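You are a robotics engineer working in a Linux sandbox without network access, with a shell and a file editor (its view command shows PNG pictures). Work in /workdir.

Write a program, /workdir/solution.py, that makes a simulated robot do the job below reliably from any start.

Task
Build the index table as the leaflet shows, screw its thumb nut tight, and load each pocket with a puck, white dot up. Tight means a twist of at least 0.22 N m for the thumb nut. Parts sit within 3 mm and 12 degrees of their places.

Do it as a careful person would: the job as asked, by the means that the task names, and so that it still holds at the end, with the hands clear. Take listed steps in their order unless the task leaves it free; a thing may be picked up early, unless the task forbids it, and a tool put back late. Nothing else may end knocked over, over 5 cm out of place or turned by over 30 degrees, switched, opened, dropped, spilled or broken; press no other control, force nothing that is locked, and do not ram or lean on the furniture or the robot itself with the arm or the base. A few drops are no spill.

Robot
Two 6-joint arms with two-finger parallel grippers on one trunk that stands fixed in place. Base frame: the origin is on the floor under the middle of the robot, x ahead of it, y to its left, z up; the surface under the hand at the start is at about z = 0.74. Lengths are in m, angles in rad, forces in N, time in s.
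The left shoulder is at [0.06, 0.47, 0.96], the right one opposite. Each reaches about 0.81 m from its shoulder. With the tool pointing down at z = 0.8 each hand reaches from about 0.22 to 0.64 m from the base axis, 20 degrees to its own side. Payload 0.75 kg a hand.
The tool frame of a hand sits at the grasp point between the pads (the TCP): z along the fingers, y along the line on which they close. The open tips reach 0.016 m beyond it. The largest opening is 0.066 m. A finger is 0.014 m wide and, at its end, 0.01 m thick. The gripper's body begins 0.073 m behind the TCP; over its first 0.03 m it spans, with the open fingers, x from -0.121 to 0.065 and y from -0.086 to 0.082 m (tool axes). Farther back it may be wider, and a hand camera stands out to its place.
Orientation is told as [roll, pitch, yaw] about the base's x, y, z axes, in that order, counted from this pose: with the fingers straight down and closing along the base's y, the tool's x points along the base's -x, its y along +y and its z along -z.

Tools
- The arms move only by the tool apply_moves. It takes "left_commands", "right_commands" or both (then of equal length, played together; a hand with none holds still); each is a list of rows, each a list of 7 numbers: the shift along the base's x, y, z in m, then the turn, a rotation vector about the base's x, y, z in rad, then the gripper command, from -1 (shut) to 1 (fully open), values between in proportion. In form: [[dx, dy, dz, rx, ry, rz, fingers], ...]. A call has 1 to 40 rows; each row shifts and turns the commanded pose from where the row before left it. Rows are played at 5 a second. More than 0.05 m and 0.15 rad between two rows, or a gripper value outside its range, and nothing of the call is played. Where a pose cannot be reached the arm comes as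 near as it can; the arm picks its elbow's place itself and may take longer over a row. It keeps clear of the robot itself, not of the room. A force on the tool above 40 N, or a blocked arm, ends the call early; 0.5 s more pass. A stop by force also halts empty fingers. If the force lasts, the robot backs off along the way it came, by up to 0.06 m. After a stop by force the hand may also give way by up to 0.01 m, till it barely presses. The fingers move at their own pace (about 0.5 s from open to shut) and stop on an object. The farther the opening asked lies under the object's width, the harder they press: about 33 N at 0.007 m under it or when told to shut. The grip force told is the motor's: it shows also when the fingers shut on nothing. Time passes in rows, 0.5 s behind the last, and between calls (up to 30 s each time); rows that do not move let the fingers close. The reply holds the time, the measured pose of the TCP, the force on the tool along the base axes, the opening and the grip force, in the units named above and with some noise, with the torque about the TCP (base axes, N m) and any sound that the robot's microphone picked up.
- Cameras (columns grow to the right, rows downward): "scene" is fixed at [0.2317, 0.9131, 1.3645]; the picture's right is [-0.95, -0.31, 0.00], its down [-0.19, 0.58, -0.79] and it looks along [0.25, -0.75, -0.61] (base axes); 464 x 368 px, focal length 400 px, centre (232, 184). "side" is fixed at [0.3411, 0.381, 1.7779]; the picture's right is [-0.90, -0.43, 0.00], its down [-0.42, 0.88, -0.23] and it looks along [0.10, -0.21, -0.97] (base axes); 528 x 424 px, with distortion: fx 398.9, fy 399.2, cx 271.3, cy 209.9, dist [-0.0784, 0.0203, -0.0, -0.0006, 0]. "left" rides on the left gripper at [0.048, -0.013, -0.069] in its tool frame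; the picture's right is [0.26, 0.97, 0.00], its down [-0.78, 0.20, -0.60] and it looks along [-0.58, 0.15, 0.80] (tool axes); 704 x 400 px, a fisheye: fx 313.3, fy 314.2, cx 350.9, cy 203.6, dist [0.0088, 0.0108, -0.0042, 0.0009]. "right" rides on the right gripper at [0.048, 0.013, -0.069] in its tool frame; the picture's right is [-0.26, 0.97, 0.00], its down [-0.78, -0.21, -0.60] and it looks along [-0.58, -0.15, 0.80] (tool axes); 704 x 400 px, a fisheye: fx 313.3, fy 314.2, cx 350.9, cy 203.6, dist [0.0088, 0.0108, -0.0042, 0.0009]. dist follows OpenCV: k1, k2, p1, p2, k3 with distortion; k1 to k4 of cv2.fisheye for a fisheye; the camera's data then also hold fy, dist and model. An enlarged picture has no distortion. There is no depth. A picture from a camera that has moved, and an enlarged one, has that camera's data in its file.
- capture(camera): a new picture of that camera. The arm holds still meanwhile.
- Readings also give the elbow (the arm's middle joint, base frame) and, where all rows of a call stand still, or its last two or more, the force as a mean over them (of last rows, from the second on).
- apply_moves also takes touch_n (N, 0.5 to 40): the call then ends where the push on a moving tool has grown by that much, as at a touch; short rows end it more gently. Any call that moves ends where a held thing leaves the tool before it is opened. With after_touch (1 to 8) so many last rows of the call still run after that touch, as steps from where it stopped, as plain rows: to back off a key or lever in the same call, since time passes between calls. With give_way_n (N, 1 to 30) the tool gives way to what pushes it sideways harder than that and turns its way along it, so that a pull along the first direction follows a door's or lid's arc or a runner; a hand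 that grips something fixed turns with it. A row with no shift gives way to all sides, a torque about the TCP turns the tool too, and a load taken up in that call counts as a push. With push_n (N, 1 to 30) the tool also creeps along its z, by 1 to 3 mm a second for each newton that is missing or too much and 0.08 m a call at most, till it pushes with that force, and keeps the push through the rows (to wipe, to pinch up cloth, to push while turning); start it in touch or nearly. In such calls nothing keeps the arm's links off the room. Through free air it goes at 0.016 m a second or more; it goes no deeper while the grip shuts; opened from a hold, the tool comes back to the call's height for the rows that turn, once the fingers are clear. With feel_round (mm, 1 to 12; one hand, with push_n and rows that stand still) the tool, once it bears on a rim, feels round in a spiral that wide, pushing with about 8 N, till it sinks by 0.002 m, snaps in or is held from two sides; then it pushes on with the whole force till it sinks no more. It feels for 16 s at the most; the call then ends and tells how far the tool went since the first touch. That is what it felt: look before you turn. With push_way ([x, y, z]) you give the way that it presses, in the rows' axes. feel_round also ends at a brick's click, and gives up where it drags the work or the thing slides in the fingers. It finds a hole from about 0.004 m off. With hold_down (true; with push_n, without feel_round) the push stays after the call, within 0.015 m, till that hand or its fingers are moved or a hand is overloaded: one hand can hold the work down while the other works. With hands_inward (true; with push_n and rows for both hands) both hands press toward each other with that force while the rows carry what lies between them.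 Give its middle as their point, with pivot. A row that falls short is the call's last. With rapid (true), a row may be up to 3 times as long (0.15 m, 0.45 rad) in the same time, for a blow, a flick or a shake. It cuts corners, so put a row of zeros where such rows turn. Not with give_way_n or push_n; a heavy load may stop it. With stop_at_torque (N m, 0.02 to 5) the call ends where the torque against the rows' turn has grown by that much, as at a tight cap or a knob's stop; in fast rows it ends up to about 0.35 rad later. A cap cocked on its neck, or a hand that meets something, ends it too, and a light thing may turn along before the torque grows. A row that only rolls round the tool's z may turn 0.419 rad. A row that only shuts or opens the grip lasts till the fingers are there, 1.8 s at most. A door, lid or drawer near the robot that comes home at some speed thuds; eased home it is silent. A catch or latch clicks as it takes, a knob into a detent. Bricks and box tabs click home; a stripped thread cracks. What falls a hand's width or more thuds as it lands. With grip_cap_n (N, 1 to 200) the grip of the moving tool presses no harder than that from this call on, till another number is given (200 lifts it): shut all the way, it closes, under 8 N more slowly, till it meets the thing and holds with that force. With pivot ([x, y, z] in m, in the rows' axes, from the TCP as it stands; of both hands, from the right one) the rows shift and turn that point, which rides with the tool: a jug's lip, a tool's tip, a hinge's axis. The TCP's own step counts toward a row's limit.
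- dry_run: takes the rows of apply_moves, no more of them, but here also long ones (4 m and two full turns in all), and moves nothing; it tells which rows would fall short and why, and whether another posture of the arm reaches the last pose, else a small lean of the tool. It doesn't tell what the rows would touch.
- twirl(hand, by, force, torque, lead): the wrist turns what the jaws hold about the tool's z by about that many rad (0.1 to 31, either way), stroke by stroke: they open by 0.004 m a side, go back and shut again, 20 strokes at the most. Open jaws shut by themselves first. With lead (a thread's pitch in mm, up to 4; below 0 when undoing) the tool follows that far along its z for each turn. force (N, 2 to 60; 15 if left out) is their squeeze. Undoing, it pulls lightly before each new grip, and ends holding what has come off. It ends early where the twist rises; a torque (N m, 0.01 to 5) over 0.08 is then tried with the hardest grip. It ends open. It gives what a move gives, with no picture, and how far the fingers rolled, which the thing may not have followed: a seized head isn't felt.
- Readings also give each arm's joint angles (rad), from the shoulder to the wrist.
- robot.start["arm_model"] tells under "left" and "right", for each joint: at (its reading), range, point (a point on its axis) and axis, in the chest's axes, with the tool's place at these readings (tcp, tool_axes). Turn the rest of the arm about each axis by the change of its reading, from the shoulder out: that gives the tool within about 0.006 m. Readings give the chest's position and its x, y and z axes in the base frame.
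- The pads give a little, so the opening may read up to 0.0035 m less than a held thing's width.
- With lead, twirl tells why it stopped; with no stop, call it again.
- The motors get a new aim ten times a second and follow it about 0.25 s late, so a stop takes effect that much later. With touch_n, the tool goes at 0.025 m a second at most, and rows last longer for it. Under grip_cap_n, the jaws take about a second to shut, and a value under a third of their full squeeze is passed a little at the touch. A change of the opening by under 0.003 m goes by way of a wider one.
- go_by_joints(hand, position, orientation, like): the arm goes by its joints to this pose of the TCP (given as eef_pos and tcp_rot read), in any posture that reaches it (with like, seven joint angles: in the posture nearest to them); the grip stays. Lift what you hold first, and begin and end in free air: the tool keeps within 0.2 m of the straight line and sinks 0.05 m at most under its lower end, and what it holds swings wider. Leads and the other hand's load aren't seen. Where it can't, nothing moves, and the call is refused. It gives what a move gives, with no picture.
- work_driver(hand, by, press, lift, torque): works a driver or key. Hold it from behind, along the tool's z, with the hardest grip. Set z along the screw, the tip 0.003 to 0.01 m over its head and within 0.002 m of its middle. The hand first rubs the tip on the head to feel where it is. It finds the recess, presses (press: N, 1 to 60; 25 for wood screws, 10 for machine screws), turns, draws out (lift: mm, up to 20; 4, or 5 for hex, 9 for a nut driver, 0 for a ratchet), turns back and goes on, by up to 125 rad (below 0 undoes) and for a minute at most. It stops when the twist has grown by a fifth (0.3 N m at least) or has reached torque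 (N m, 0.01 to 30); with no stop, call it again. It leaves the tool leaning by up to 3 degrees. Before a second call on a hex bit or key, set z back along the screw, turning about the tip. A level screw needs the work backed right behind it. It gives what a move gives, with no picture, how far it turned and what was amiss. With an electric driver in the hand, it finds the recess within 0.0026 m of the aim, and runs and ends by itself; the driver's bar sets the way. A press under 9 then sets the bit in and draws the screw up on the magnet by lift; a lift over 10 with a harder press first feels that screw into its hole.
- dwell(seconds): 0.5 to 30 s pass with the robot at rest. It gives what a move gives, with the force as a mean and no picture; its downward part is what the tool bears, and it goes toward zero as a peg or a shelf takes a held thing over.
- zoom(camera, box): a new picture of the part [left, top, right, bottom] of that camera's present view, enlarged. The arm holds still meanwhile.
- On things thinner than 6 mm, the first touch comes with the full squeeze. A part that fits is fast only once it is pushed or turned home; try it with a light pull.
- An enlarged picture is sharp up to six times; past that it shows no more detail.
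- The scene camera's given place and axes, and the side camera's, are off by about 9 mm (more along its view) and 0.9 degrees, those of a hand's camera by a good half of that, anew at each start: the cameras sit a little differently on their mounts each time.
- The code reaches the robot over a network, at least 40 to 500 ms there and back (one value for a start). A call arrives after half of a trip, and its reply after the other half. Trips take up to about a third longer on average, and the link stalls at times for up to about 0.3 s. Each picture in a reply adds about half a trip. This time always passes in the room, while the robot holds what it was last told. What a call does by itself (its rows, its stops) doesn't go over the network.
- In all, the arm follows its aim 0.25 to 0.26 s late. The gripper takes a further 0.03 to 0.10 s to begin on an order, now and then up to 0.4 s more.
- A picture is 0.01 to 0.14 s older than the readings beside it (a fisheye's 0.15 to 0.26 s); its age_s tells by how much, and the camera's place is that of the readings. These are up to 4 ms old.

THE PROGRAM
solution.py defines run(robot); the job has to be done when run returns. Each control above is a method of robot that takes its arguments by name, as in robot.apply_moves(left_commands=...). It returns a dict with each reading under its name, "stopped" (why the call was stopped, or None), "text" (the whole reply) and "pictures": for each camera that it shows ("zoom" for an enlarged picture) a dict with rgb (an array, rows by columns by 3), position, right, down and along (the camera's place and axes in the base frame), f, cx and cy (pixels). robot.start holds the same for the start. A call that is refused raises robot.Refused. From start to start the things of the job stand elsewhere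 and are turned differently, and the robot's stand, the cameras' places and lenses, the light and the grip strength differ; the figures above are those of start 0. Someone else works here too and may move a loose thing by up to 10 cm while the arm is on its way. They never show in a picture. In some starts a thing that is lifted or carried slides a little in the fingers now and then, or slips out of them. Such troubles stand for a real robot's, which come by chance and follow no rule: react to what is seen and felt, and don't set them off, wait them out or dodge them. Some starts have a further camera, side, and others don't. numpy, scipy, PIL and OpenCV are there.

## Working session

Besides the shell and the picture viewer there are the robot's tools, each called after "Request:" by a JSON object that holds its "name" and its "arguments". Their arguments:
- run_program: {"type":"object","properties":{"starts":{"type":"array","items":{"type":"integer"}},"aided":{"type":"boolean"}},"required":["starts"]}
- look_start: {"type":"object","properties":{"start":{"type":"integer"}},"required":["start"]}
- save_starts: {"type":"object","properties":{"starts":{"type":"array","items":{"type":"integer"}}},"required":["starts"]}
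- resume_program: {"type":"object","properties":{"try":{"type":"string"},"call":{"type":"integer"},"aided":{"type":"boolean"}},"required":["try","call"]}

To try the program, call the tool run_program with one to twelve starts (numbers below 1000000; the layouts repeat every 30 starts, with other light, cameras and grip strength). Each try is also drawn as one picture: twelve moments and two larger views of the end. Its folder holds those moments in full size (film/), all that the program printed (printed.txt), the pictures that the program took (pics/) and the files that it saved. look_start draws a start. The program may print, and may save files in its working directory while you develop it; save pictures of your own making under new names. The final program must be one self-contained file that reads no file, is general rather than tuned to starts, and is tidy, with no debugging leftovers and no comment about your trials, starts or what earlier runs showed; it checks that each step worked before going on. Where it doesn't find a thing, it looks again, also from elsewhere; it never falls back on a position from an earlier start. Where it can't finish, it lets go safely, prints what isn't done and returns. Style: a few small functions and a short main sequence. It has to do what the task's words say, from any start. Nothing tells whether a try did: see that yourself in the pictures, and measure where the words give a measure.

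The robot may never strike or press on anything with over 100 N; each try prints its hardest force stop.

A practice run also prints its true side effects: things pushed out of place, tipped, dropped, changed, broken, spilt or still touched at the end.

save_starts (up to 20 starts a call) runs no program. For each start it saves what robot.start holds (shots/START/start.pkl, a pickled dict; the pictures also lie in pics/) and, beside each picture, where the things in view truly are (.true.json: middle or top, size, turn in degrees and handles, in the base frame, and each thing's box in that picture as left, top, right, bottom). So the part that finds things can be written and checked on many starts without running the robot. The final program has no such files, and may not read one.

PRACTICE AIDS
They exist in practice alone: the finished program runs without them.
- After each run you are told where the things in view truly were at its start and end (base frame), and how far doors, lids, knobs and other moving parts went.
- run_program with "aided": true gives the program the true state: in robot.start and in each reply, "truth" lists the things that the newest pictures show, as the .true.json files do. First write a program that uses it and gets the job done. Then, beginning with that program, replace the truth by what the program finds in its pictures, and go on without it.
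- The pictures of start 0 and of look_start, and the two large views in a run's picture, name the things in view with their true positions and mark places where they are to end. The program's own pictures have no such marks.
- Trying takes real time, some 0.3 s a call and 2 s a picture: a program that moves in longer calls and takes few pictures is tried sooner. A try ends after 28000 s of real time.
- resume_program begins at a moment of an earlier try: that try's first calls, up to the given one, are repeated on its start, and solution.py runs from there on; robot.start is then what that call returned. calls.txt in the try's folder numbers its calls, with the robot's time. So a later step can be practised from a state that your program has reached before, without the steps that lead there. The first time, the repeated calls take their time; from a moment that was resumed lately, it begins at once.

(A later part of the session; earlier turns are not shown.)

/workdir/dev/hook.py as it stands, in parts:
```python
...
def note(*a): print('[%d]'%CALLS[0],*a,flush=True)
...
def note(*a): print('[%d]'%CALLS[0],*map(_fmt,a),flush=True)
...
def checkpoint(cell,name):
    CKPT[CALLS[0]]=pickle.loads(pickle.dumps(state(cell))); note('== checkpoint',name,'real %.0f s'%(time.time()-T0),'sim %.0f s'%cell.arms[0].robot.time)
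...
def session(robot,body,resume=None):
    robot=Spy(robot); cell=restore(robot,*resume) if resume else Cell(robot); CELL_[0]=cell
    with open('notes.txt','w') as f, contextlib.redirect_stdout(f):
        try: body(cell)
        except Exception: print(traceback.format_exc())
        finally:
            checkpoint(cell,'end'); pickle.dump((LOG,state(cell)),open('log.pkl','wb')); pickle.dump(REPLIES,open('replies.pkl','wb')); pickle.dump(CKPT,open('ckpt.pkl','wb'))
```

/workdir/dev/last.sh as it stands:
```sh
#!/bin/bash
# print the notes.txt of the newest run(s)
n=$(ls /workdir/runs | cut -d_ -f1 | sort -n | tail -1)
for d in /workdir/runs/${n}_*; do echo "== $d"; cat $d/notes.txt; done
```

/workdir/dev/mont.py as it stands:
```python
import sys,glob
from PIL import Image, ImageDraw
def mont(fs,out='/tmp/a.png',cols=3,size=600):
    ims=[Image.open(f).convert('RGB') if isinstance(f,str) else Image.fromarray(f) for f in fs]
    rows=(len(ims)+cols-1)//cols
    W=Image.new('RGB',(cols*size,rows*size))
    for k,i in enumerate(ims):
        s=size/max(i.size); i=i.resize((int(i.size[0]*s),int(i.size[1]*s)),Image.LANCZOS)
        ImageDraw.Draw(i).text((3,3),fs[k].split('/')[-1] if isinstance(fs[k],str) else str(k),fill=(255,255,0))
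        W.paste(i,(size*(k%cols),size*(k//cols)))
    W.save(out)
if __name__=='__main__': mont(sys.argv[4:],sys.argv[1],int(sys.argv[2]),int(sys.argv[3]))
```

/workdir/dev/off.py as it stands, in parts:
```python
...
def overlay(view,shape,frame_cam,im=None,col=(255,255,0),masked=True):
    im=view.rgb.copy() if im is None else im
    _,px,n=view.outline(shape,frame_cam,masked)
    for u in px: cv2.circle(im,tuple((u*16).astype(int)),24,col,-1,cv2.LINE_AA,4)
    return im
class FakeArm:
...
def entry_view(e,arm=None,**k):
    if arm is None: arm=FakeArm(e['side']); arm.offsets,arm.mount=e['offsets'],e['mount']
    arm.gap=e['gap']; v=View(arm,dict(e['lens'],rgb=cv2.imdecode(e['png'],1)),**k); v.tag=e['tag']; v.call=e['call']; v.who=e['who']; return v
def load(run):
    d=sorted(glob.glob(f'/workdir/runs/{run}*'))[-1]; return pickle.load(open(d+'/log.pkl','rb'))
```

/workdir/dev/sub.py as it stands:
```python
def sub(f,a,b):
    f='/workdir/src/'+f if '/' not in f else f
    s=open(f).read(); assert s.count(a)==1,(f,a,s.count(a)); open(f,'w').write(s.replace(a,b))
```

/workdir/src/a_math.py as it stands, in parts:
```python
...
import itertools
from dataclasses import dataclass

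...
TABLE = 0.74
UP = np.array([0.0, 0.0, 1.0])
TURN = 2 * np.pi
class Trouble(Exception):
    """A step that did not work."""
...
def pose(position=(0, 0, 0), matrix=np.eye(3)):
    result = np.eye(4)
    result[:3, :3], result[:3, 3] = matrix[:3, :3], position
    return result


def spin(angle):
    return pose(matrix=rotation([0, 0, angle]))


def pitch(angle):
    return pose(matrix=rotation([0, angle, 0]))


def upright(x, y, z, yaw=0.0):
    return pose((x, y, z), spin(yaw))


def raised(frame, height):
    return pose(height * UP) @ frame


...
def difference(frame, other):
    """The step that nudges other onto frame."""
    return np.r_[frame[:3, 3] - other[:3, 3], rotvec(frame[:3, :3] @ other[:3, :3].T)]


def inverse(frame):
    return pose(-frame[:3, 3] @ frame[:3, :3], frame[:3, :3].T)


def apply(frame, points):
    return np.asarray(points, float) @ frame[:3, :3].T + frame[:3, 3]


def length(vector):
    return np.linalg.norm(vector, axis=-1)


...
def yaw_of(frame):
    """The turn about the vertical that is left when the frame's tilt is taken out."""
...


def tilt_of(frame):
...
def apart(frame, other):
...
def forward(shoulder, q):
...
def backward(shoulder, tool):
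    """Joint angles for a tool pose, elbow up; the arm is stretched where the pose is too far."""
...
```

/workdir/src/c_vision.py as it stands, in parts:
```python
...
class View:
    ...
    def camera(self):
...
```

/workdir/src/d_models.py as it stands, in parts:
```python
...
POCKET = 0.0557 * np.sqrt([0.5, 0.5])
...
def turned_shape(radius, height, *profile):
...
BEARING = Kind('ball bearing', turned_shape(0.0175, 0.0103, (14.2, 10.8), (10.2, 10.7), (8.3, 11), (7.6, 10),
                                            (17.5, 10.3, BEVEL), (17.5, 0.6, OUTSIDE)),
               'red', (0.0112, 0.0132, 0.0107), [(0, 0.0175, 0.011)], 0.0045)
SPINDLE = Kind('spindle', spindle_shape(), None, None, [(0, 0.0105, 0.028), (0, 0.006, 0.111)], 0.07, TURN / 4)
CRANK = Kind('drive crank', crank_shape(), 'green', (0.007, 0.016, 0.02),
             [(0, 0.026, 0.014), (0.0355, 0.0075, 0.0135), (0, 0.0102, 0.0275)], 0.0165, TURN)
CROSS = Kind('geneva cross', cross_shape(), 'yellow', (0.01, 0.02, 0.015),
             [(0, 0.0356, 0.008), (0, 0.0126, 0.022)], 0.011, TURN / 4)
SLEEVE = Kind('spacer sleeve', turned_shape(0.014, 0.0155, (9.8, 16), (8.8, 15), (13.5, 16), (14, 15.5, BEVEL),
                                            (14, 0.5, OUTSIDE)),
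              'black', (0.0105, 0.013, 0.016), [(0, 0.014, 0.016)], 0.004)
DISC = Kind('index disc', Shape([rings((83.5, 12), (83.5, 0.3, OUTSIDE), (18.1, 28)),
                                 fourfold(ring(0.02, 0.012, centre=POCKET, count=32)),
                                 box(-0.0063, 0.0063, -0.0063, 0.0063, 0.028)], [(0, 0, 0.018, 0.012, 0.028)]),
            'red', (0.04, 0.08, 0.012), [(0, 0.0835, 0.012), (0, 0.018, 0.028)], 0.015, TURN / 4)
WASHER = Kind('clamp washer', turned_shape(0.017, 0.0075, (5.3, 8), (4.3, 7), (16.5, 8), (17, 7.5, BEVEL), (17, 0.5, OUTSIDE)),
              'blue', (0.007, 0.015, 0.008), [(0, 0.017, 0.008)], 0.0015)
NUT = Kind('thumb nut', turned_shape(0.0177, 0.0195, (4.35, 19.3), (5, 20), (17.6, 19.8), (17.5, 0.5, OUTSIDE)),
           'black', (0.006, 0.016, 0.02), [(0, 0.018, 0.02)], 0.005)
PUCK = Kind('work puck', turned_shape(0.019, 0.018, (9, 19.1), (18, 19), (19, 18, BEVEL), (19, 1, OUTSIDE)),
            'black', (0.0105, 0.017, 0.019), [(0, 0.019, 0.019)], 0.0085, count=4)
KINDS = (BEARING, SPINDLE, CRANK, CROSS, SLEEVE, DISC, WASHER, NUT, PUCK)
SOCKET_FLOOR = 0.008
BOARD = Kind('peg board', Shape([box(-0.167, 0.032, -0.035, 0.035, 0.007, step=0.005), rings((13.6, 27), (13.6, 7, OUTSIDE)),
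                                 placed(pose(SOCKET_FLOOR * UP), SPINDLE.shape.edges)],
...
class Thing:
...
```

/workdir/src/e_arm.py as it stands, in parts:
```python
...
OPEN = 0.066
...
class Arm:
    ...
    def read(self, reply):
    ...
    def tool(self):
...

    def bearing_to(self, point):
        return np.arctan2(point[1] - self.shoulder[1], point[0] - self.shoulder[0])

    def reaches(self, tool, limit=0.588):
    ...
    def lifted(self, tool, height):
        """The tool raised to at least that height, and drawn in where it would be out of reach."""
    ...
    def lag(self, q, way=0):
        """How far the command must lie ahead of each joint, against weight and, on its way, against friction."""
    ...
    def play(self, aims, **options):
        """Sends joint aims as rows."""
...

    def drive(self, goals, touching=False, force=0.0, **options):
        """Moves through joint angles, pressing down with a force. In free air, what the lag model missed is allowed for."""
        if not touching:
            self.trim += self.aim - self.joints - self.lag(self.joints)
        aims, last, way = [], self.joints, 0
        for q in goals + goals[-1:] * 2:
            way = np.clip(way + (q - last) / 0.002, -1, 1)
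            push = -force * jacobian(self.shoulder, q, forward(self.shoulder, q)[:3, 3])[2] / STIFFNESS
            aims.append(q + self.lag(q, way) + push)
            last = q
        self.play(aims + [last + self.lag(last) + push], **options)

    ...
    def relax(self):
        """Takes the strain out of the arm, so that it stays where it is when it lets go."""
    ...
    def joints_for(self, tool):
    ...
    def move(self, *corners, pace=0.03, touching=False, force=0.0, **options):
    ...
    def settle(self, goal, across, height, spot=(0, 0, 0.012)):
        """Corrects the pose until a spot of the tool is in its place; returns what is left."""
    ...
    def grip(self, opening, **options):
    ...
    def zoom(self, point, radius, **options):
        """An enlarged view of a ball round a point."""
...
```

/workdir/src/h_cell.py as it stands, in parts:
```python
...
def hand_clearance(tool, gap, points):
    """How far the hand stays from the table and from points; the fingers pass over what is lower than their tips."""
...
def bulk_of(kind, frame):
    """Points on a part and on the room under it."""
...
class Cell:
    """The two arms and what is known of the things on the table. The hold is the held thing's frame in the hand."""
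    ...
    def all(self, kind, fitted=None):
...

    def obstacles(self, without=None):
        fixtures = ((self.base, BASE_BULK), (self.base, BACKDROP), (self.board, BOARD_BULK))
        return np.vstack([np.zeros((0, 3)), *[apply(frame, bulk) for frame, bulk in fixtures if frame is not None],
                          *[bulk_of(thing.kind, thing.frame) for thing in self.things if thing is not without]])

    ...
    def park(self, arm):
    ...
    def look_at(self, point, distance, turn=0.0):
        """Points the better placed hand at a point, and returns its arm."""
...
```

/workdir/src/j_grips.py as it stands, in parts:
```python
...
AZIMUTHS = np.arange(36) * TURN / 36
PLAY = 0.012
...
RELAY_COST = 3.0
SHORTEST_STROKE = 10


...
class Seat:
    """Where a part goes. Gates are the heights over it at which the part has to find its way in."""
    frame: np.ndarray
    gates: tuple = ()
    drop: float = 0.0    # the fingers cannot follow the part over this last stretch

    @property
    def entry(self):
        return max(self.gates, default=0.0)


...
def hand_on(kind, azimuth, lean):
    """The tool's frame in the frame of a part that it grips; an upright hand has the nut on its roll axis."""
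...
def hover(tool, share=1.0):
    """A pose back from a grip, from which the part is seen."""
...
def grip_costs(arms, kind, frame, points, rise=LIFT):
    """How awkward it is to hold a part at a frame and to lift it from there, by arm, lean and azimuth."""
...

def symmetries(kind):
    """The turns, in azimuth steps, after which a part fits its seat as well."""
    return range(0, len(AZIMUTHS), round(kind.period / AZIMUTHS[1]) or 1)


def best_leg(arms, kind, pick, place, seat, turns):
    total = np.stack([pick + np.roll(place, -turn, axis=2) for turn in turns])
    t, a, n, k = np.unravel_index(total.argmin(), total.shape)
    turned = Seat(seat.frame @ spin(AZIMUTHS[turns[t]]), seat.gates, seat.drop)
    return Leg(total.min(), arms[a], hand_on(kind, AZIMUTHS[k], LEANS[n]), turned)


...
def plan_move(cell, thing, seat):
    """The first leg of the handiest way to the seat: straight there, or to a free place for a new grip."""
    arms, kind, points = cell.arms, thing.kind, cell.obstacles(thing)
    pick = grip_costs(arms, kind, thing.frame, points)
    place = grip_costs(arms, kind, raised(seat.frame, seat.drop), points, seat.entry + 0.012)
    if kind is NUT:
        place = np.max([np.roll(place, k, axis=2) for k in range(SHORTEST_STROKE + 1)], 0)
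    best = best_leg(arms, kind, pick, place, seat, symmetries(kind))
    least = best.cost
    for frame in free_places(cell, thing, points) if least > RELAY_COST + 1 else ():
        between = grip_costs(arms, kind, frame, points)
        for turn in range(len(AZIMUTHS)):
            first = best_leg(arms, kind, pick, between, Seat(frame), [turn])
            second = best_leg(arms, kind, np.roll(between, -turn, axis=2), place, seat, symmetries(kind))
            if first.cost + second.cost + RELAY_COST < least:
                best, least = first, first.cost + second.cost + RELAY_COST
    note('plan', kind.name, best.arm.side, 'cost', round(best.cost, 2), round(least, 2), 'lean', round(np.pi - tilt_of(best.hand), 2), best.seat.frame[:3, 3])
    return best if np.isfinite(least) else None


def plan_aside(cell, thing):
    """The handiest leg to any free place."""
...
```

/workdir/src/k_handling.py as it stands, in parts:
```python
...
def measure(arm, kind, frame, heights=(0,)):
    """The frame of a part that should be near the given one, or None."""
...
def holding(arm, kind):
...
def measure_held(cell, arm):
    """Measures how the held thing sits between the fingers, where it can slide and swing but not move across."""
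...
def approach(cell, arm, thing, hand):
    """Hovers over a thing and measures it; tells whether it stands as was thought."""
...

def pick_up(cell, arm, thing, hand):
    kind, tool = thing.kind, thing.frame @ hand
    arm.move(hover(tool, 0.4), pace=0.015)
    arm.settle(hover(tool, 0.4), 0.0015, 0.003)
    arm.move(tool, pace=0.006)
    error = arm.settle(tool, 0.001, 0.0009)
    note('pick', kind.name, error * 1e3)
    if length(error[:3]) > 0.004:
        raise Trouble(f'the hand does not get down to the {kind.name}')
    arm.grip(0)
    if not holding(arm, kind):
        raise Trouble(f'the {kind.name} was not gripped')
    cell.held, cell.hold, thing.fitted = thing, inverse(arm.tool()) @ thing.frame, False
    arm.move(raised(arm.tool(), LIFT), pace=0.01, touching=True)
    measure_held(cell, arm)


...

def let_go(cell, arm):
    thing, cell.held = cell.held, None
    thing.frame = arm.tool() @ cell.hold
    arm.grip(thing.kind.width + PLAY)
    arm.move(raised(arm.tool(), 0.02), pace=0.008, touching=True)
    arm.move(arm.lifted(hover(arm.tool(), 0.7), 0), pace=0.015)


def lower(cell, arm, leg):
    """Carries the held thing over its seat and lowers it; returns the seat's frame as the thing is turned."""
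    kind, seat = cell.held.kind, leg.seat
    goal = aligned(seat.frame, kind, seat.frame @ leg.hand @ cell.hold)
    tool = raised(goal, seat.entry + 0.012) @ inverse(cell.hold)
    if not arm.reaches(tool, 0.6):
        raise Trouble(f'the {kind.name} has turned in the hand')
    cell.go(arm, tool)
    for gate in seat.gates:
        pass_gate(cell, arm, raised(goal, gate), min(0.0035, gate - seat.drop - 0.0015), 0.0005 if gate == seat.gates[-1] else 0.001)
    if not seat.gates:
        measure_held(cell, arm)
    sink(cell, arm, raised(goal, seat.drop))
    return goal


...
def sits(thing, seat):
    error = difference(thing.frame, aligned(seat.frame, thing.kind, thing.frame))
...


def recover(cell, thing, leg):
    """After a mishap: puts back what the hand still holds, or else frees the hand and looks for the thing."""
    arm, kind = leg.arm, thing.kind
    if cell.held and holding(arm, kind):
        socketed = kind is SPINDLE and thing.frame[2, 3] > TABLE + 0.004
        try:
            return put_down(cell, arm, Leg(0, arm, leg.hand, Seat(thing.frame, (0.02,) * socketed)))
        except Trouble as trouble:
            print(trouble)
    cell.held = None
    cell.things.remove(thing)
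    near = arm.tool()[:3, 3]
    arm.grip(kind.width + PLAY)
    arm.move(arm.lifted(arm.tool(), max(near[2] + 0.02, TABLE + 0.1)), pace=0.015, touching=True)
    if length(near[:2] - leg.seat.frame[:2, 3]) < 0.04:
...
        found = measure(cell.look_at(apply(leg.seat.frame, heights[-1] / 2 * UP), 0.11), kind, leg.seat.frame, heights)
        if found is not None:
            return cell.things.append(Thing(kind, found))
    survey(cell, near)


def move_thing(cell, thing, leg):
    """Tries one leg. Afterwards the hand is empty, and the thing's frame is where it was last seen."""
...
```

```bash
cd /workdir; for d in runs/006_* runs/007_* runs/008_*; do echo $d $(stat -c '%y' $d/solution.py | cut -c12-19) $(ls -tr --time-style=full-iso -l $d/pics | sed -n '2p;$p' | awk '{print substr($7,1,8)}') $(stat -c '%y' $d/film.png | cut -c12-19) $(tail -1 $d/calls.txt); done; nproc; uptime; grep -h checkpoint runs/008_*/notes.txt runs/007_*/notes.txt
```

```text
runs/006_start0 07:24:39 00:00:00 00:00:00 00:00:00 135 175.6 s zoom
runs/006_start30 07:24:40 00:00:00 00:00:00 00:00:00 135 145.6 s zoom
runs/007_start1 07:35:35 00:00:00 00:00:00 00:00:00 88 79.0 s apply_moves
runs/007_start7 07:35:35 00:00:00 00:00:00 00:00:00 88 77.4 s apply_moves
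runs/008_start2 08:03:22 00:00:00 00:00:00 00:00:00 159 176.8 s apply_moves
runs/008_start9 08:03:23 00:00:00 00:00:00 00:00:00 101 107.2 s apply_moves
2
 10:46:55 up  3:46,  0 users,  load average: 0.03, 0.05, 0.00grep: runs/008_*/notes.txt: No such file or directory
grep: runs/007_*/notes.txt: No such file or directory
```

```bash
cd /workdir; cat > solution.py <<'E'
exec(open('/workdir/dev/hook.py').read())
def tq(arm):
    r=arm.reply; t=np.array(r[arm.side+'_wrist_torque']); return 'tq',t.round(2).tolist(),'F',r[arm.side+'_contact_force'],'grip',r[arm.side+'_grip_force'],arm.gap
def body(cell):
    nut=cell.all(NUT)[0]; nut.frame=cell.base@upright(0,0,.119); arm=cell.arms[0]; disc=cell.all(DISC)[0]
    az=yaw_of(inverse(nut.frame)@arm.tool()@pitch(np.pi))
    hand=hand_on(NUT,az,1e-6)
    approach(cell,arm,nut,hand); axis=upright(*nut.frame[:3,3],yaw_of(cell.base)); start=axis@hand
    arm.move(hover(start,.4),pace=.015); arm.move(start,pace=.006)
    note('settle',arm.settle(start,.0008,.0015)*1e3)
    arm.grip(0,grip_cap_n=200); note('grip',*tq(arm)); t0=arm.tool(); hold=inverse(t0)@axis
    q0=arm.joints[5]; a0=arm.aim.copy()
    for k in range(1,13):
        arm.play([a0+[0,0,0,0,0,.13*k]]); t=tq(arm)
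        note('%.2f q6 %.3f'%(.13*k,arm.joints[5]-q0),difference(arm.tool()@hold,axis)*1e3,*t)
        if k%3==0: arm.zoom(apply(nut.frame,.01*UP),.03)
    arm.relax(); q0=arm.joints[5]; a0=arm.aim.copy()
    for k in range(1,5):
        arm.play([a0+[0,0,0,0,0,-.03*k]]); t=tq(arm)
        note('%.2f q6 %.3f'%(-.03*k,arm.joints[5]-q0),difference(arm.tool()@hold,axis)*1e3,*t)
    arm.relax(); arm.grip(NUT.width+PLAY); arm.move(hover(arm.tool()),pace=.008); measure(arm,NUT,cell.base@upright(0,0,.119),(0,.004,.008)); measure(arm,DISC,cell.base@upright(0,0,.083,TURN/8))
def run(robot): session(robot,body,('020',448))
E
```

```text
(no output)
```

Request:
{"name": "resume_program", "arguments": {"try": "020_start6", "call": 448}}

```text
start 6: the program ran to its end; ended at 1072 s after 34 calls; force stops 0; side effects: none; picture: runs/022_start6/film.png
truly, at the start (base frame, m): ball bearing middle [0.598, 0.287, 0.745], turned 69.0 degrees; spindle middle [0.492, -0.002, 0.803], turned -94.0 degrees; geneva cross middle [0.379, 0.16, 0.751], turned -101.0 degrees; drive crank middle [0.394, -0.01, 0.753], turned -52.0 degrees; spacer sleeve middle [0.263, 0.179, 0.748], turned -127.0 degrees; index disc middle [0.444, 0.625, 0.754], turned 174.0 degrees; clamp washer middle [0.278, 0.01, 0.744], turned -109.0 degrees; work puck middle [0.339, 0.493, 0.749], turned 22.0 degrees; work puck middle [0.465, 0.416, 0.749], turned 6.0 degrees; work puck middle [0.344, 0.316, 0.749], turned 118.0 degrees; work puck middle [0.275, 0.375, 0.749], turned -58.0 degrees; thumb nut middle [0.3, 0.242, 0.75], turned -38.0 degrees; peg board middle [0.497, 0.066, 0.754], turned -94.0 degrees
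truly, at the end (base frame, m): spindle middle [0.455, 0.315, 0.812], turned -142.0 degrees; drive crank middle [0.455, 0.256, 0.793], turned -87.0 degrees; index disc middle [0.455, 0.315, 0.837], turned 125.0 degrees; clamp washer middle [0.455, 0.315, 0.855], turned -83.0 degrees; work puck middle [0.339, 0.493, 0.749], turned 22.0 degrees; work puck middle [0.465, 0.416, 0.749], turned 6.0 degrees; work puck middle [0.344, 0.316, 0.749], turned 118.0 degrees; work puck middle [0.275, 0.375, 0.749], turned -58.0 degrees; thumb nut middle [0.455, 0.315, 0.869], turned 84.0 degrees; peg board middle [0.497, 0.066, 0.754], turned -95.0 degrees; leaflet middle [0.764, 0.184, 0.873], turned -82.0 degrees
```

```bash
cd /workdir; dev/last.sh | head -120
```

```text
== /workdir/runs/022_start6
[452] measure thumb nut 0.69 [-1.1 -0.8 1.9 -10.1 35.6 1.1]
[454] settle [-0.1 -0.2 0.5 -0.9 2.3 0.4]
[455] grip tq [-0.08 -0.14 0.00] F [1.00 -0.50 -0.40] grip 28.7 0.0339
[456] 0.13 q6 0.114 [0.3 0.5 -0.3 -3.3 -0.9 -110.1] tq [-0.09 0.31 0.43] F [4.80 -2.00 2.00] grip 29.0 0.0339
[457] 0.26 q6 0.238 [0.3 0.7 -0.3 -4.6 -0.1 -232.1] tq [-0.10 0.24 0.42] F [3.50 -1.60 1.90] grip 28.8 0.0339
[458] 0.39 q6 0.367 [0.3 0.9 -0.3 -5.3 2.1 -360.1] tq [-0.32 0.18 0.49] F [0.40 -1.10 0.80] grip 28.8 0.0339
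[461] 0.52 q6 0.493 [0.4 1.1 -0.3 -5.4 0.9 -486.2] tq [-0.28 0.23 0.54] F [1.40 -0.60 -0.40] grip 28.8 0.0339
[462] 0.65 q6 0.622 [0.5 1.4 -0.3 -4.4 1.5 -616.2] tq [-0.25 0.19 0.62] F [1.60 -0.40 -0.60] grip 29.3 0.0339
[463] 0.78 q6 0.748 [0.7 1.6 -0.3 -4.4 1.5 -742.2] tq [-0.05 0.50 0.70] F [4.40 -2.40 3.40] grip 28.6 0.0337
[465] 0.91 q6 0.878 [1.0 1.9 -0.3 -4.2 0.9 -871.2] tq [-0.11 0.48 0.72] F [2.30 -1.60 4.10] grip 29.0 0.0337
[466] 1.04 q6 1.004 [1.6 1.9 -0.2 -2.5 -0.8 -999.2] tq [-0.18 0.23 0.83] F [1.50 -0.30 4.10] grip 29.5 0.034
[467] 1.17 q6 1.137 [2.8 1.7 0.1 -1.8 -6.3 -1131.2] tq [-0.03 0.42 0.64] F [2.00 -1.70 5.10] grip 29.0 0.0342
[469] 1.30 q6 1.278 [2.6 1.0 0.1 -2.6 -4.9 -1273.2] tq [-0.06 0.19 0.29] F [-1.40 -1.90 3.90] grip 28.5 0.0342
[470] 1.43 q6 1.407 [2.1 0.1 0.3 -1.0 -8.3 -1405.1] tq [0.05 0.51 0.39] F [2.80 -3.90 5.50] grip 27.9 0.0334
[471] 1.56 q6 1.531 [2.1 -0.5 0.5 -2.7 -6.9 -1529.1] tq [0.08 0.49 0.50] F [0.00 -2.40 5.90] grip 28.0 0.0333
[474] -0.03 q6 -0.031 [-0.1 -7.6 0.0 -5.5 -18.4 -1524.0] tq [0.09 0.37 -0.06] F [1.30 -3.60 4.80] grip 24.8 0.0252
[475] -0.06 q6 -0.060 [-0.0 -7.7 0.1 -5.3 -19.1 -1496.0] tq [0.04 0.20 -0.13] F [1.80 -3.70 3.50] grip 24.4 0.0248
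[476] -0.09 q6 -0.085 [0.1 -7.7 0.1 -4.6 -21.9 -1470.0] tq [0.05 0.22 -0.13] F [2.20 -3.50 3.10] grip 23.8 0.0248
[477] -0.12 q6 -0.116 [0.1 -7.8 0.4 -4.4 -22.6 -1440.0] tq [0.09 0.24 -0.08] F [1.90 -3.40 2.70] grip 24.1 0.0248
[481] measure thumb nut 0.73 [0.3 0.4 1.6 9.4 -16.6 0.0]
[482] measure index disc 0.74 [0.1 0.2 0.6 4.5 2.8 -172.6]
[482] == checkpoint end real 93 s sim 1070 s
```

```bash
cd /workdir; cat > src/l_nut.py <<'E'


# ---------------------------------------------------------------- the thumb nut

NUT_PITCH = 0.00125
THREAD_STIFFNESS = 0.5    # N m for each rad, once the nut bears on the washer
TIGHT_TWIST = 0.48        # well over the 0.22 N m asked, as the joint's friction is in the reading
MOST_TURNS = 9
INDEX_PLAY = 0.11         # how far tightening leaves the disc turned in the play of the cross


def about(axis, angle):
    return axis @ spin(angle) @ inverse(axis)


def orbit(arm, axis, tool, angle, **options):
    """Swings the hand from a pose round an upright axis."""
    pace = 0.13 if tilt_of(tool) > np.pi - 0.06 else 0.085
    steps = np.linspace(0, angle, int(abs(angle) / pace) + 2)[1:]
    arm.drive([arm.joints_for(about(axis, step) @ tool) for step in steps], touching=True, **options)


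def swing_room(cell, arm, axis):
    """How far the hand can swing clockwise round an upright axis."""
    points = cell.obstacles(*cell.all(NUT))
    for angle in np.arange(0, TURN, 0.1):
        tool = about(axis, -angle - 0.1) @ arm.tool()
        if not arm.reaches(tool, 0.594) or hand_clearance(tool, NUT.width + PLAY, points) < 0:
            break
    return angle


def start_thread(cell, arm, axis):
    """Turns the held nut by one stroke under a light push, so that its thread takes."""
    orbit(arm, axis, arm.tool(), -swing_room(cell, arm, axis), force=2.0)
    arm.relax()


def stroke(cell, arm, axis, twists):
    """Turns the gripped nut as far as the hand can swing or until it is tight; lists the twists, returns the angle."""
    tool, room, angle = arm.tool(), swing_room(cell, arm, axis), 0.0
    while angle < room and min(twists[-2:]) < TIGHT_TWIST:
        step = min(np.clip((TIGHT_TWIST - twists[-1]) / THREAD_STIFFNESS, 0.08, 0.6), room - angle + 0.01)
        orbit(arm, axis, about(axis, -angle) @ tool, -step, force=1.0, rest=False)
        angle += step
        if not holding(arm, NUT):
            raise Trouble('the fingers have slipped off the nut')
        twists.append(arm.twist())
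    note('stroke', round(angle, 2), [float(t) for t in twists[-12:]], arm.gap, difference(arm.tool(), about(axis, -angle) @ tool) * 1e3)
    arm.relax()
    return angle


def screw_down(cell, nut, arm, hand):
    """Turns the nut stroke by stroke until it is tight, and then the whole stack back into the middle of its play."""
    approach(cell, arm, nut, hand)
    top, turned, twists = upright(*nut.frame[:3, 3], yaw_of(nut.frame)), 0.0, [0.0]
    descend(arm, NUT, top @ hand)
    while turned < MOST_TURNS * TURN:
        nut.frame = raised(top, max(-NUT_PITCH * turned / TURN, TABLE + NUT_SEATED - top[2, 3]))
        arm.settle(nut.frame @ hand, 0.001, 0.002)
        close_on(arm, NUT)
        angle = stroke(cell, arm, nut.frame, twists)
        turned += angle
        if min(twists[-2:]) >= TIGHT_TWIST:
            orbit(arm, nut.frame, arm.tool(), INDEX_PLAY)
            arm.relax()
            return withdraw(arm, NUT)
        arm.grip(NUT.width + PLAY)
        orbit(arm, nut.frame, about(nut.frame, -angle) @ nut.frame @ hand, angle)
    raise Trouble('the nut does not get tight')


def tighten(cell, seat):
    """Puts the nut on its thread and screws it tight."""
    for _ in range(3):
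        nut = fit(cell, NUT, seat)
        leg = plan_stroke(cell, nut, seat)
        try:
            screw_down(cell, nut, leg.arm, leg.hand)
            found = measure(leg.arm, NUT, nut.frame, (-0.004, 0, 0.004))
            if found is not None and abs(found[2, 3] - TABLE - NUT_SEATED) < 0.003:
                nut.frame = found
                return
        except Trouble as trouble:
            print(trouble)
            recover(cell, nut, leg)
    raise Trouble('the nut is not tight on the washer')
E
cat > src/z_main.py <<'E'


# ---------------------------------------------------------------- the job

# For each part in the leaflet's order: its place along the base's x, its height and turn, and its gates' heights.
STACK = [(BEARING, 0, 0.030, 0, [0.037]), (SPINDLE, 0, 0.017, TURN / 8, [0.041]), (CRANK, 0.05, 0.040, 0, [0.065]),
         (CROSS, 0, 0.045, TURN / 8, [0.128, 0.1085]), (SLEEVE, 0, 0.067, 0, [0.128, 0.1085]),
         (DISC, 0, 0.083, TURN / 8, [0.128, 0.1085]), (WASHER, 0, 0.111, 0, [0.128]), (NUT, 0, NUT_ON_THREAD, 0, [0.128])]
POCKET_FLOOR, POCKET_DEPTH = 0.006, 0.006


def stack_seats(base):
    return {kind: Seat(base @ upright(x, 0, z, yaw), tuple(np.subtract(gates, z)), 0.003 * (kind is BEARING), kind is NUT)
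            for kind, x, z, yaw, gates in STACK}


def make_room(cell, seats):
    """Sets aside the parts that lie on something, and those that the growing stack would hem in."""
    for k, kind in list(enumerate(KINDS))[2:]:
        earlier = [thing for thing in cell.things if thing.kind in KINDS[:k]]
        stack = np.vstack([bulk_of(other, seats[other].frame) for other in KINDS[:k]])
        for thing in cell.all(kind):
            now, later = (grip_costs(cell.arms, kind, thing.frame, points).min()
                          for points in (cell.obstacles(thing), np.vstack([cell.obstacles(thing, *earlier), stack])))
            note('room', kind.name, round(now, 2), round(later, 2), round(thing.frame[2, 3] - TABLE, 4), round(tilt_of(thing.frame), 2))
            if later > now + 1.2 or not on_table(thing):
                set_aside(cell, thing)


def load_pocket(cell, number):
    """Measures the disc and puts a puck into one of its pockets."""
    disc = cell.all(DISC)[0]
    found = measure(cell.look_at(apply(disc.frame, 0.03 * UP), 0.15), DISC, disc.frame)
    if found is None:
        raise Trouble('the disc is not seen')
    disc.frame = found
    fit(cell, PUCK, Seat(upright(*apply(found @ spin(number * TURN / 4), (*POCKET, POCKET_FLOOR))), (POCKET_DEPTH,)))


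def build(cell, steps):
    """Does the steps and strikes each off the list when it is done."""
    calibrate(cell)
    survey(cell)
    checkpoint(cell, 'surveyed')
    seats = stack_seats(cell.base)
    make_room(cell, seats)
    checkpoint(cell, 'room')
    while steps:
        if steps[0] is PUCK:
            load_pocket(cell, len(steps))
        elif steps[0] is NUT:
            tighten(cell, seats[NUT])
        else:
            fit(cell, steps[0], seats[steps[0]])
        checkpoint(cell, steps[0].name)
        steps.pop(0)


def run(robot):
    cell, steps = Cell(robot), [kind for kind in KINDS for _ in range(kind.count)]
    try:
        build(cell, steps)
    except (Trouble, robot.Refused) as trouble:
        print(f'Stopped, because {trouble}. Not done:', ', '.join(kind.name for kind in steps))
    clear_hands(cell)
E
cat > /tmp/a.py <<'E'
exec(open('/workdir/dev/sub.py').read())
sub('d_models.py','(17.6, 19.8), (17.5, 0.5, OUTSIDE)','(17.8, 19.7), (17.7, 0.5, OUTSIDE)')
sub('d_models.py','turned_shape(0.0177, 0.0195,','turned_shape(0.0179, 0.0195,')
sub('d_models.py','SOCKET_FLOOR = 0.008\n','SOCKET_FLOOR, NUT_ON_THREAD, NUT_SEATED = 0.008, 0.1268, 0.119\n')
sub('e_arm.py','''force=0.0, **options):
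        """Moves through joint''','''force=0.0, rest=True, **options):
        """Moves through joint''')
sub('e_arm.py','goals + goals[-1:] * 2:','goals + goals[-1:] * 2 * rest:')
sub('e_arm.py','aims + [last + self.lag(last) + push], **options','aims + [last + self.lag(last) + push] * rest, **options')
sub('e_arm.py','''    def bearing_to(''','''    def twist(self):
        """The torque of the roll joint, told as a clockwise torque about the upright."""
        along = forward(self.shoulder, self.joints)[:3, 2]
        return np.dot(self.reply[self.side + '_wrist_torque'], along) / along[2]

    def bearing_to(''')
sub('h_cell.py','def obstacles(self, without=None):','def obstacles(self, *without):')
sub('h_cell.py','if thing is not without]','if thing not in without]')
s=open('src/j_grips.py').read()
s=s.replace('SHORTEST_STROKE = 10\n','').replace('''over this last stretch
''','''over this last stretch
    threaded: bool = False
''').replace('import','import')
s=s.replace("turned = Seat(seat.frame @ spin(AZIMUTHS[turns[t]]), seat.gates, seat.drop)","turned = replace(seat, frame=seat.frame @ spin(AZIMUTHS[turns[t]]))")
s=s.replace('''    if kind is NUT:
        place = np.max([np.roll(place, k, axis=2) for k in range(SHORTEST_STROKE + 1)], 0)
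''','''    place = stroke_costs(place) if seat.threaded else place
''')
s=s.replace('''def symmetries(''','''def stroke_costs(costs):
    """From the costs of grips, those of the best clockwise strokes that start with them."""
    worst = np.maximum.accumulate([np.roll(costs, k, axis=2) for k in range(len(AZIMUTHS) - 3)])
    return np.min([worst[k] + 20 / k - 0.6 for k in range(3, len(worst))], 0)


def symmetries(''')
s+='''

def plan_stroke(cell, nut, seat):
    """The grip from which the nut is best turned."""
    costs = stroke_costs(grip_costs(cell.arms, NUT, nut.frame, cell.obstacles(nut), 0.01))
    leg = best_leg(cell.arms, NUT, costs, np.zeros_like(costs), seat, [0])
    note('stroke plan', leg.arm.side, round(leg.cost, 2), round(np.pi - tilt_of(leg.hand), 2))
    if not np.isfinite(leg.cost):
        raise Trouble('no hand can turn the nut')
    return leg
'''
open('src/j_grips.py','w').write(s)
sub('a_math.py','import dataclass','import dataclass, replace')
sub('k_handling.py','''def pick_up(cell, arm, thing, hand):
    kind, tool = thing.kind, thing.frame @ hand
    arm.move(''','''def descend(arm, kind, tool):
    """Takes the open fingers down round a part."""
    arm.move(''')
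sub('k_handling.py','''    arm.grip(0)
    if not holding(arm, kind):
        raise Trouble(f'the {kind.name} was not gripped')
''','''

def close_on(arm, kind):
    arm.grip(0)
    if not holding(arm, kind):
        raise Trouble(f'the {kind.name} was not gripped')


def withdraw(arm, kind):
    """Opens the fingers and takes them back to where the part is seen."""
    arm.grip(kind.width + PLAY)
    tool = raised(arm.tool(), 0.02)
    arm.move(tool, arm.lifted(hover(tool, 0.7), 0), pace=0.01, touching=True)


def pick_up(cell, arm, thing, hand):
    descend(arm, thing.kind, thing.frame @ hand)
    close_on(arm, thing.kind)
''')
s=open('src/k_handling.py').read()
a=s.index('def let_go('); b=s.index('def lower(')
s=s[:a]+s[b:]
s=s.replace('''    let_go(cell, arm)
''','''    if leg.seat.threaded:
        start_thread(cell, arm, goal)
    thing.frame, cell.held = arm.tool() @ cell.hold, None
    withdraw(arm, thing.kind)
''')
s=s.replace('''    return length(error[:2]) < 0.0025 and abs(error[2]) < 0.0028 and length(error[3:5]) < 0.07 and abs(error[5]) < 0.15
''','''    travel = (NUT_ON_THREAD - NUT_SEATED) * seat.threaded
    return (length(error[:2]) < 0.0025 and -0.0028 - travel < error[2] < 0.0028
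            and length(error[3:5]) < 0.07 and abs(error[5]) < 0.15)


def on_table(thing):
    return thing.frame[2, 3] < TABLE + 0.007 and tilt_of(thing.frame) < 0.1
''')
s=s.replace("heights = np.arange(0, leg.seat.entry + 0.005, 0.005)","heights = np.arange(-0.005 * leg.seat.threaded, leg.seat.entry + 0.005, 0.005)")
s+='''

def set_aside(cell, thing):
    """Moves a thing to a free place, if a hand can."""
    start = thing.frame
    for _ in range(3):
        leg = plan_aside(cell, thing) if thing in cell.things and apart(thing.frame, start) < 0.03 else None
        if leg:
            move_thing(cell, thing, leg)


def find(cell, kind, seat):
    """The loose part of a kind that is nearest to its seat."""
    for turn in (0, 0.3, -0.3):
        if not cell.all(kind, False):
            survey(cell, turn=turn)
    if not cell.all(kind, False):
        raise Trouble(f'no {kind.name} was found')
    return min(cell.all(kind, False), key=lambda thing: apart(thing.frame, seat.frame))


def fit(cell, kind, seat):
    """Brings a part of a kind to its seat, by way of the table where it needs a new grip, and returns it."""
    for _ in range(9):
        thing = find(cell, kind, seat)
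        if sits(thing, seat):
            thing.fitted = not seat.threaded
            return thing
        leg = plan_move(cell, thing, seat)
        if leg is None:
            raise Trouble(f'there is no grip for the {kind.name}')
        move_thing(cell, thing, leg)
    raise Trouble(f'the {kind.name} is not fitted')


def clear_hands(cell):
    """Opens both hands and takes them away from the work."""
    cell.held = None
    for arm in sorted(cell.arms, key=lambda arm: arm is not cell.working):
        try:
            arm.grip(min(arm.gap + PLAY, OPEN))
            cell.park(arm)
        except Trouble as trouble:
            print(trouble)
'''
open('src/k_handling.py','w').write(s)
E
python3 /tmp/a.py
cat >> dev/hook.py <<'E'
def whole(robot,resume=None,first=0):
    """the whole job, or from a checkpoint on (first = number of steps done)"""
    def body(cell):
        global calibrate,survey,make_room
        steps=[k for k in KINDS for _ in range(k.count)][max(first,0):]
        if resume:
            calibrate=lambda c:None; real=survey
            def survey(c):
                global survey; survey=real
            if first>=0: make_room=lambda *a:None
        try: build(cell,steps)
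        except Trouble as t: print('NOT DONE',t,[k.name for k in steps])
        clear_hands(cell); print('FINISHED',not steps)
    session(robot,body,resume)
E
cat > solution.py <<'E'
exec(open('/workdir/dev/hook.py').read())
def recover(*a): raise RuntimeError('trouble')
def run(robot): whole(robot,('017',302),7)
E
python3 - <<'E'
import pickle
L=pickle.load(open('/workdir/dev/layouts.pkl','rb'))
for n in (L if isinstance(L,dict) else range(len(L))):
    print(n,[round(v,3) for v in L[n]['base']],[(t['name'],t['tilt']) for t in L[n]['things'] if t.get('tilt') and t['name']!='leaflet'])
E
```

```text
0 [np.float64(0.557), np.float64(0.213)] []
1 [np.float64(0.507), np.float64(0.065)] []
2 [np.float64(0.455), np.float64(0.012)] []
3 [np.float64(0.506), np.float64(0.166)] []
4 [np.float64(0.454), np.float64(0.217)] []
5 [np.float64(0.507), np.float64(0.065)] [('geneva cross', 2)]
6 [np.float64(0.455), np.float64(0.316)] []
7 [np.float64(0.456), np.float64(0.115)] [('ball bearing', 29)]
8 [np.float64(0.505), np.float64(0.162)] []
9 [np.float64(0.504), np.float64(0.317)] [('ball bearing', 18)]
10 [np.float64(0.454), np.float64(0.164)] []
11 [np.float64(0.455), np.float64(0.217)] []
12 [np.float64(0.457), np.float64(0.212)] []
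13 [np.float64(0.456), np.float64(0.165)] []
14 [np.float64(0.504), np.float64(0.217)] [('clamp washer', 16)]
15 [np.float64(0.51), np.float64(0.112)] []
16 [np.float64(0.508), np.float64(0.066)] []
17 [np.float64(0.455), np.float64(0.016)] []
18 [np.float64(0.456), np.float64(0.117)] []
19 [np.float64(0.504), np.float64(0.116)] []
```

Request:
{"name": "resume_program", "arguments": {"try": "017_start6", "call": 302}}

```text
start 6: the program ran to its end; ended at 735 s after 33 calls; force stops 0; side effects: none; picture: runs/023_start6/film.png
truly, at the start (base frame, m): ball bearing middle [0.598, 0.287, 0.745], turned 69.0 degrees; spindle middle [0.492, -0.002, 0.803], turned -94.0 degrees; geneva cross middle [0.379, 0.16, 0.751], turned -101.0 degrees; drive crank middle [0.394, -0.01, 0.753], turned -52.0 degrees; spacer sleeve middle [0.263, 0.179, 0.748], turned -127.0 degrees; index disc middle [0.444, 0.625, 0.754], turned 174.0 degrees; clamp washer middle [0.278, 0.01, 0.744], turned -109.0 degrees; work puck middle [0.339, 0.493, 0.749], turned 22.0 degrees; work puck middle [0.465, 0.416, 0.749], turned 6.0 degrees; work puck middle [0.344, 0.316, 0.749], turned 118.0 degrees; work puck middle [0.275, 0.375, 0.749], turned -58.0 degrees; thumb nut middle [0.3, 0.242, 0.75], turned -38.0 degrees; peg board middle [0.497, 0.066, 0.754], turned -94.0 degrees
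truly, at the end (base frame, m): spindle middle [0.455, 0.315, 0.812], turned -135.0 degrees; drive crank middle [0.455, 0.257, 0.793], turned -87.0 degrees; index disc middle [0.454, 0.315, 0.837], turned 135.0 degrees; clamp washer middle [0.454, 0.316, 0.855], turned -67.0 degrees; work puck middle [0.339, 0.493, 0.749], turned 22.0 degrees; work puck middle [0.465, 0.416, 0.749], turned 6.0 degrees; work puck middle [0.344, 0.316, 0.749], turned 118.0 degrees; work puck middle [0.275, 0.375, 0.749], turned -58.0 degrees; thumb nut middle [0.502, 0.297, 0.845], turned -153.0 degrees; peg board middle [0.497, 0.066, 0.754], turned -95.0 degrees; leaflet middle [0.764, 0.184, 0.873], turned -82.0 degrees
```

```bash
cd /workdir; dev/last.sh | head -150
```

```text
== /workdir/runs/023_start6
[302] == checkpoint surveyed real 1 s sim 0 s
[302] == checkpoint room real 1 s sim 0 s
[302] plan thumb nut left cost 0.49 0.49 lean 0.0 [0.4581 0.3114 0.8668]
[305] measure thumb nut 0.75 [-2.4 -4.1 0.9 -9.1 -14.6 -0.1]
[311] pick thumb nut [0.2 -0.1 0.8 -1.4 0.4 -5.4]
[314] held thumb nut [0.55 0.55 0.55 0.55] [2.5 0.9 -1.2 11.9 -42.7 0.0] gap 0.0343
[319] held thumb nut [0.72 0.72 0.72 0.72] [-1.6 0.6 1.6 -0.1 35.8 -0.0] gap 0.0343
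[326]   lined up [0.4 0.6 0.0 -5.5 -4.9 -1.3] 0.8
[327]   dip 0.006 [-0.3 -0.6 -1.7 6.2 7.8 1.2] [-3.70 1.20 0.90]
[328]   sink 1.5 [0.5 -0.9 -1.1 4.0 0.1 -0.0] [4.00 -1.60 4.90]
[335] measure thumb nut 0.02 [7.1 2.8 -1.2 -16.5 45.8 -0.0]
the thumb nut is not seen where it was put
Traceback (most recent call last):
  File "/workdir/src/k_handling.py", line 203, in move_thing
    put_down(cell, leg.arm, leg)
    ~~~~~~~~^^^^^^^^^^^^^^^^^^^^
  File "/workdir/src/k_handling.py", line 161, in put_down
    raise Trouble(f'the {thing.kind.name} is not seen where it was put')
<run_path>.Trouble: the thumb nut is not seen where it was put

During handling of the above exception, another exception occurred:

Traceback (most recent call last):
  File "<string>", line 52, in session
  File "<string>", line 66, in body
  File "/workdir/src/z_main.py", line 52, in build
    tighten(cell, seats[NUT])
    ~~~~~~~^^^^^^^^^^^^^^^^^^
  File "/workdir/src/l_nut.py", line 77, in tighten
    nut = fit(cell, NUT, seat)
  File "/workdir/src/k_handling.py", line 238, in fit
    move_thing(cell, thing, leg)
    ~~~~~~~~~~^^^^^^^^^^^^^^^^^^
  File "/workdir/src/k_handling.py", line 206, in move_thing
    recover(cell, thing, leg)
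    ~~~~~~~^^^^^^^^^^^^^^^^^^
  File "solution.py", line 2, in recover
    def recover(*a): raise RuntimeError('trouble')
                     ^^^^^^^^^^^^^^^^^^^^^^^^^^^^^
RuntimeError: trouble

[335] == checkpoint end real 110 s sim 735 s
```

```bash
cd /workdir; cat > /tmp/b.py <<'E'
exec(open('/workdir/dev/off.py').read())
LOG,S=load('023'); ims=[entry_view(e).rgb for e in LOG]
mont(ims,'/tmp/a.png',4,480)
R=pickle.load(open('/workdir/runs/023_start6/replies.pkl','rb'))
a=FakeArm('left'); off=S['cal'][0][0]; hold=S['hold']; print(hold)
for c,name,r,k in R:
    if c<326: continue
    axes=Rotation.from_euler('xyz', r['left_tcp_rot']).as_matrix() @ np.diag([-1, 1, -1]); q=backward(a.shoulder,pose(r['left_eef_pos'],axes))
    f=inverse(S['base'])@forward(a.shoulder,q+off)@hold
    print(c,r['time_s'],len(k['left_commands']),(f[:3,3]*1e3).round(1),(f[:3,2][:2]*1e3).round(0),'q6 %.2f'%q[5],r['left_contact_force'],r['left_wrist_torque'],r['left_finger_gap'],r['stopped'])
E
python3 /tmp/b.py; ls runs/023_start6/film
```

```text
[[ 0.8641  0.5032  0.0098 -0.0011]
 [ 0.5032 -0.8642  0.0001  0.0006]
 [ 0.0085  0.0049 -1.      0.0192]
 [ 0.      0.      0.      1.    ]]
326 713.0 5 [  1.    0.7 133.8] [ 1. -8.] q6 -2.73 [-1.2, 0.6, -0.2] [0.06, 0.06, 0.03] 0.0343 None
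327 715.2 7 [  0.6  -0.3 126.3] [6. 8.] q6 -2.73 [-3.7, 1.2, 0.9] [-0.05, -0.08, 0.0] 0.0343 None
328 716.9 4 [  0.9   0.5 125.7] [4. 0.] q6 -2.73 [4.0, -1.6, 4.9] [0.05, 0.18, -0.04] 0.0343 None
329 718.0 1 [  1.    0.6 125.7] [ 3. -1.] q6 -2.73 [-1.5, 0.5, 1.5] [0.03, 0.02, 0.03] 0.0343 None
330 727.1 40 [ -0.1   4.8 125.9] [ 9. -7.] q6 2.44 [-1.5, -0.6, 6.7] [0.04, 0.13, 0.08] 0.0343 None
331 729.3 7 [  2.4   3.4 126. ] [ 7. -4.] q6 2.96 [2.6, -0.5, 4.5] [-0.01, -0.03, 0.05] 0.0343 None
332 730.3 1 [  2.5   3.7 126.1] [ 6. -6.] q6 2.96 [0.2, 0.4, 0.5] [0.04, 0.07, -0.05] 0.0343 None
333 731.8 2 [  2.7   4.  126.1] [ 6. -8.] q6 2.96 [1.6, 0.1, -0.5] [0.05, 0.01, -0.07] 0.0486 None
334 734.8 10 [  1.5   4.8 182.3] [ 14. -11.] q6 2.96 [1.3, -0.6, -1.5] [-0.03, -0.01, -0.03] 0.0486 None
00_645s.png
01_645s.png
02_679s.png
03_679s.png
04_679s.png
05_679s.png
06_715s.png
07_715s.png
08_715s.png
09_715s.png
10_735s.png
11_735s.png
```

View /tmp/a.png

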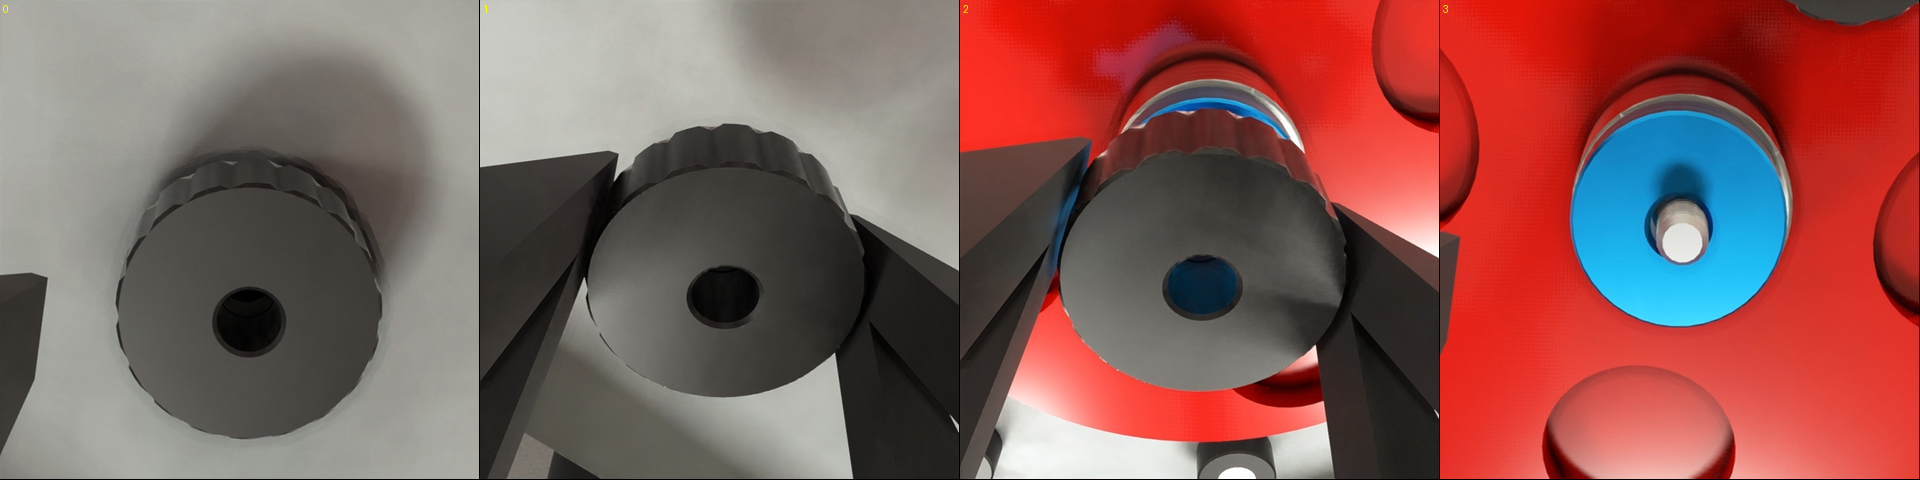

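```bash
cd /workdir; cat > /tmp/b.py <<'E'
exec(open('/workdir/dev/off.py').read())
ims=[]
for run,ids in (('023',(1,2)),('018',(1,2,3,4))):
  LOG,S=load(run)
  for i in ids:
    e=LOG[i]; v=entry_view(e)
    class C: pass
    c=C(); c.held=Thing(NUT,None); c.hold=e['hold']; a=v.arm; a.opening=0; a.tool=v.tool
    zoom_on=lambda *k: v
    note=lambda *k: print(run,i,np.round(k[2],2),k[3].round(1),end=' ')
    measure_held(c,a); print(c.hold[:3,3]*1e3,c.hold[:3,2]*1e3)
    im=overlay(v,NUT.shape,inverse(a.mount)@c.hold)
    if i>1:
        w=S['base']@upright(0,0,.111); im=overlay(v,WASHER.shape,inverse(v.camera())@w,im,(0,255,0))
        im=overlay(v,DISC.shape,inverse(v.camera())@S['base']@upright(0,0,.083,TURN/8),im,(255,255,255))
    ims.append(im)
mont(ims,'/tmp/a.png',3,660)
E
python3 /tmp/b.py
```

```text
023 1 [0.55 0.55 0.55 0.55] [  2.4   0.9  -1.2  12.3 -40.4   0. ] [-2.6676  0.9107 20.5676] [  43.35    -12.2766 -998.9845]
023 2 [0.72 0.72 0.72 0.72] [-1.6  0.6  1.6 -0.3 35.4 -0. ] [-1.1299  0.607  19.1376] [  10.2491    0.2653 -999.9474]
018 1 [0.59 0.59 0.59 0.59] [  2.9   0.9  -1.6  14.1 -48.7   0. ] [-0.4687  0.9027 22.5502] [  54.2405  -14.1184 -998.4281]
018 2 [0.61 0.62 0.61 0.53] [  1.9   1.   -2.1  20.8 -38.1  -0. ] [ 0.3072  0.9792 22.1469] [  27.5278  -20.7883 -999.4049]
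018 3 [0.69 0.63 0.69 0.63] [-0.7  0.4  0.1 16.2 48.6 -0. ] [ 3.0788  0.3528 19.9514] [ -65.1203  -16.1694 -997.7464]
018 4 [0.69 0.69 0.69 0.53] [ -0.    0.1   0.4 -11.5 -31.5  -0. ] [ 2.2063  0.0682 20.0699] [   2.4712   11.5066 -999.9307]
```

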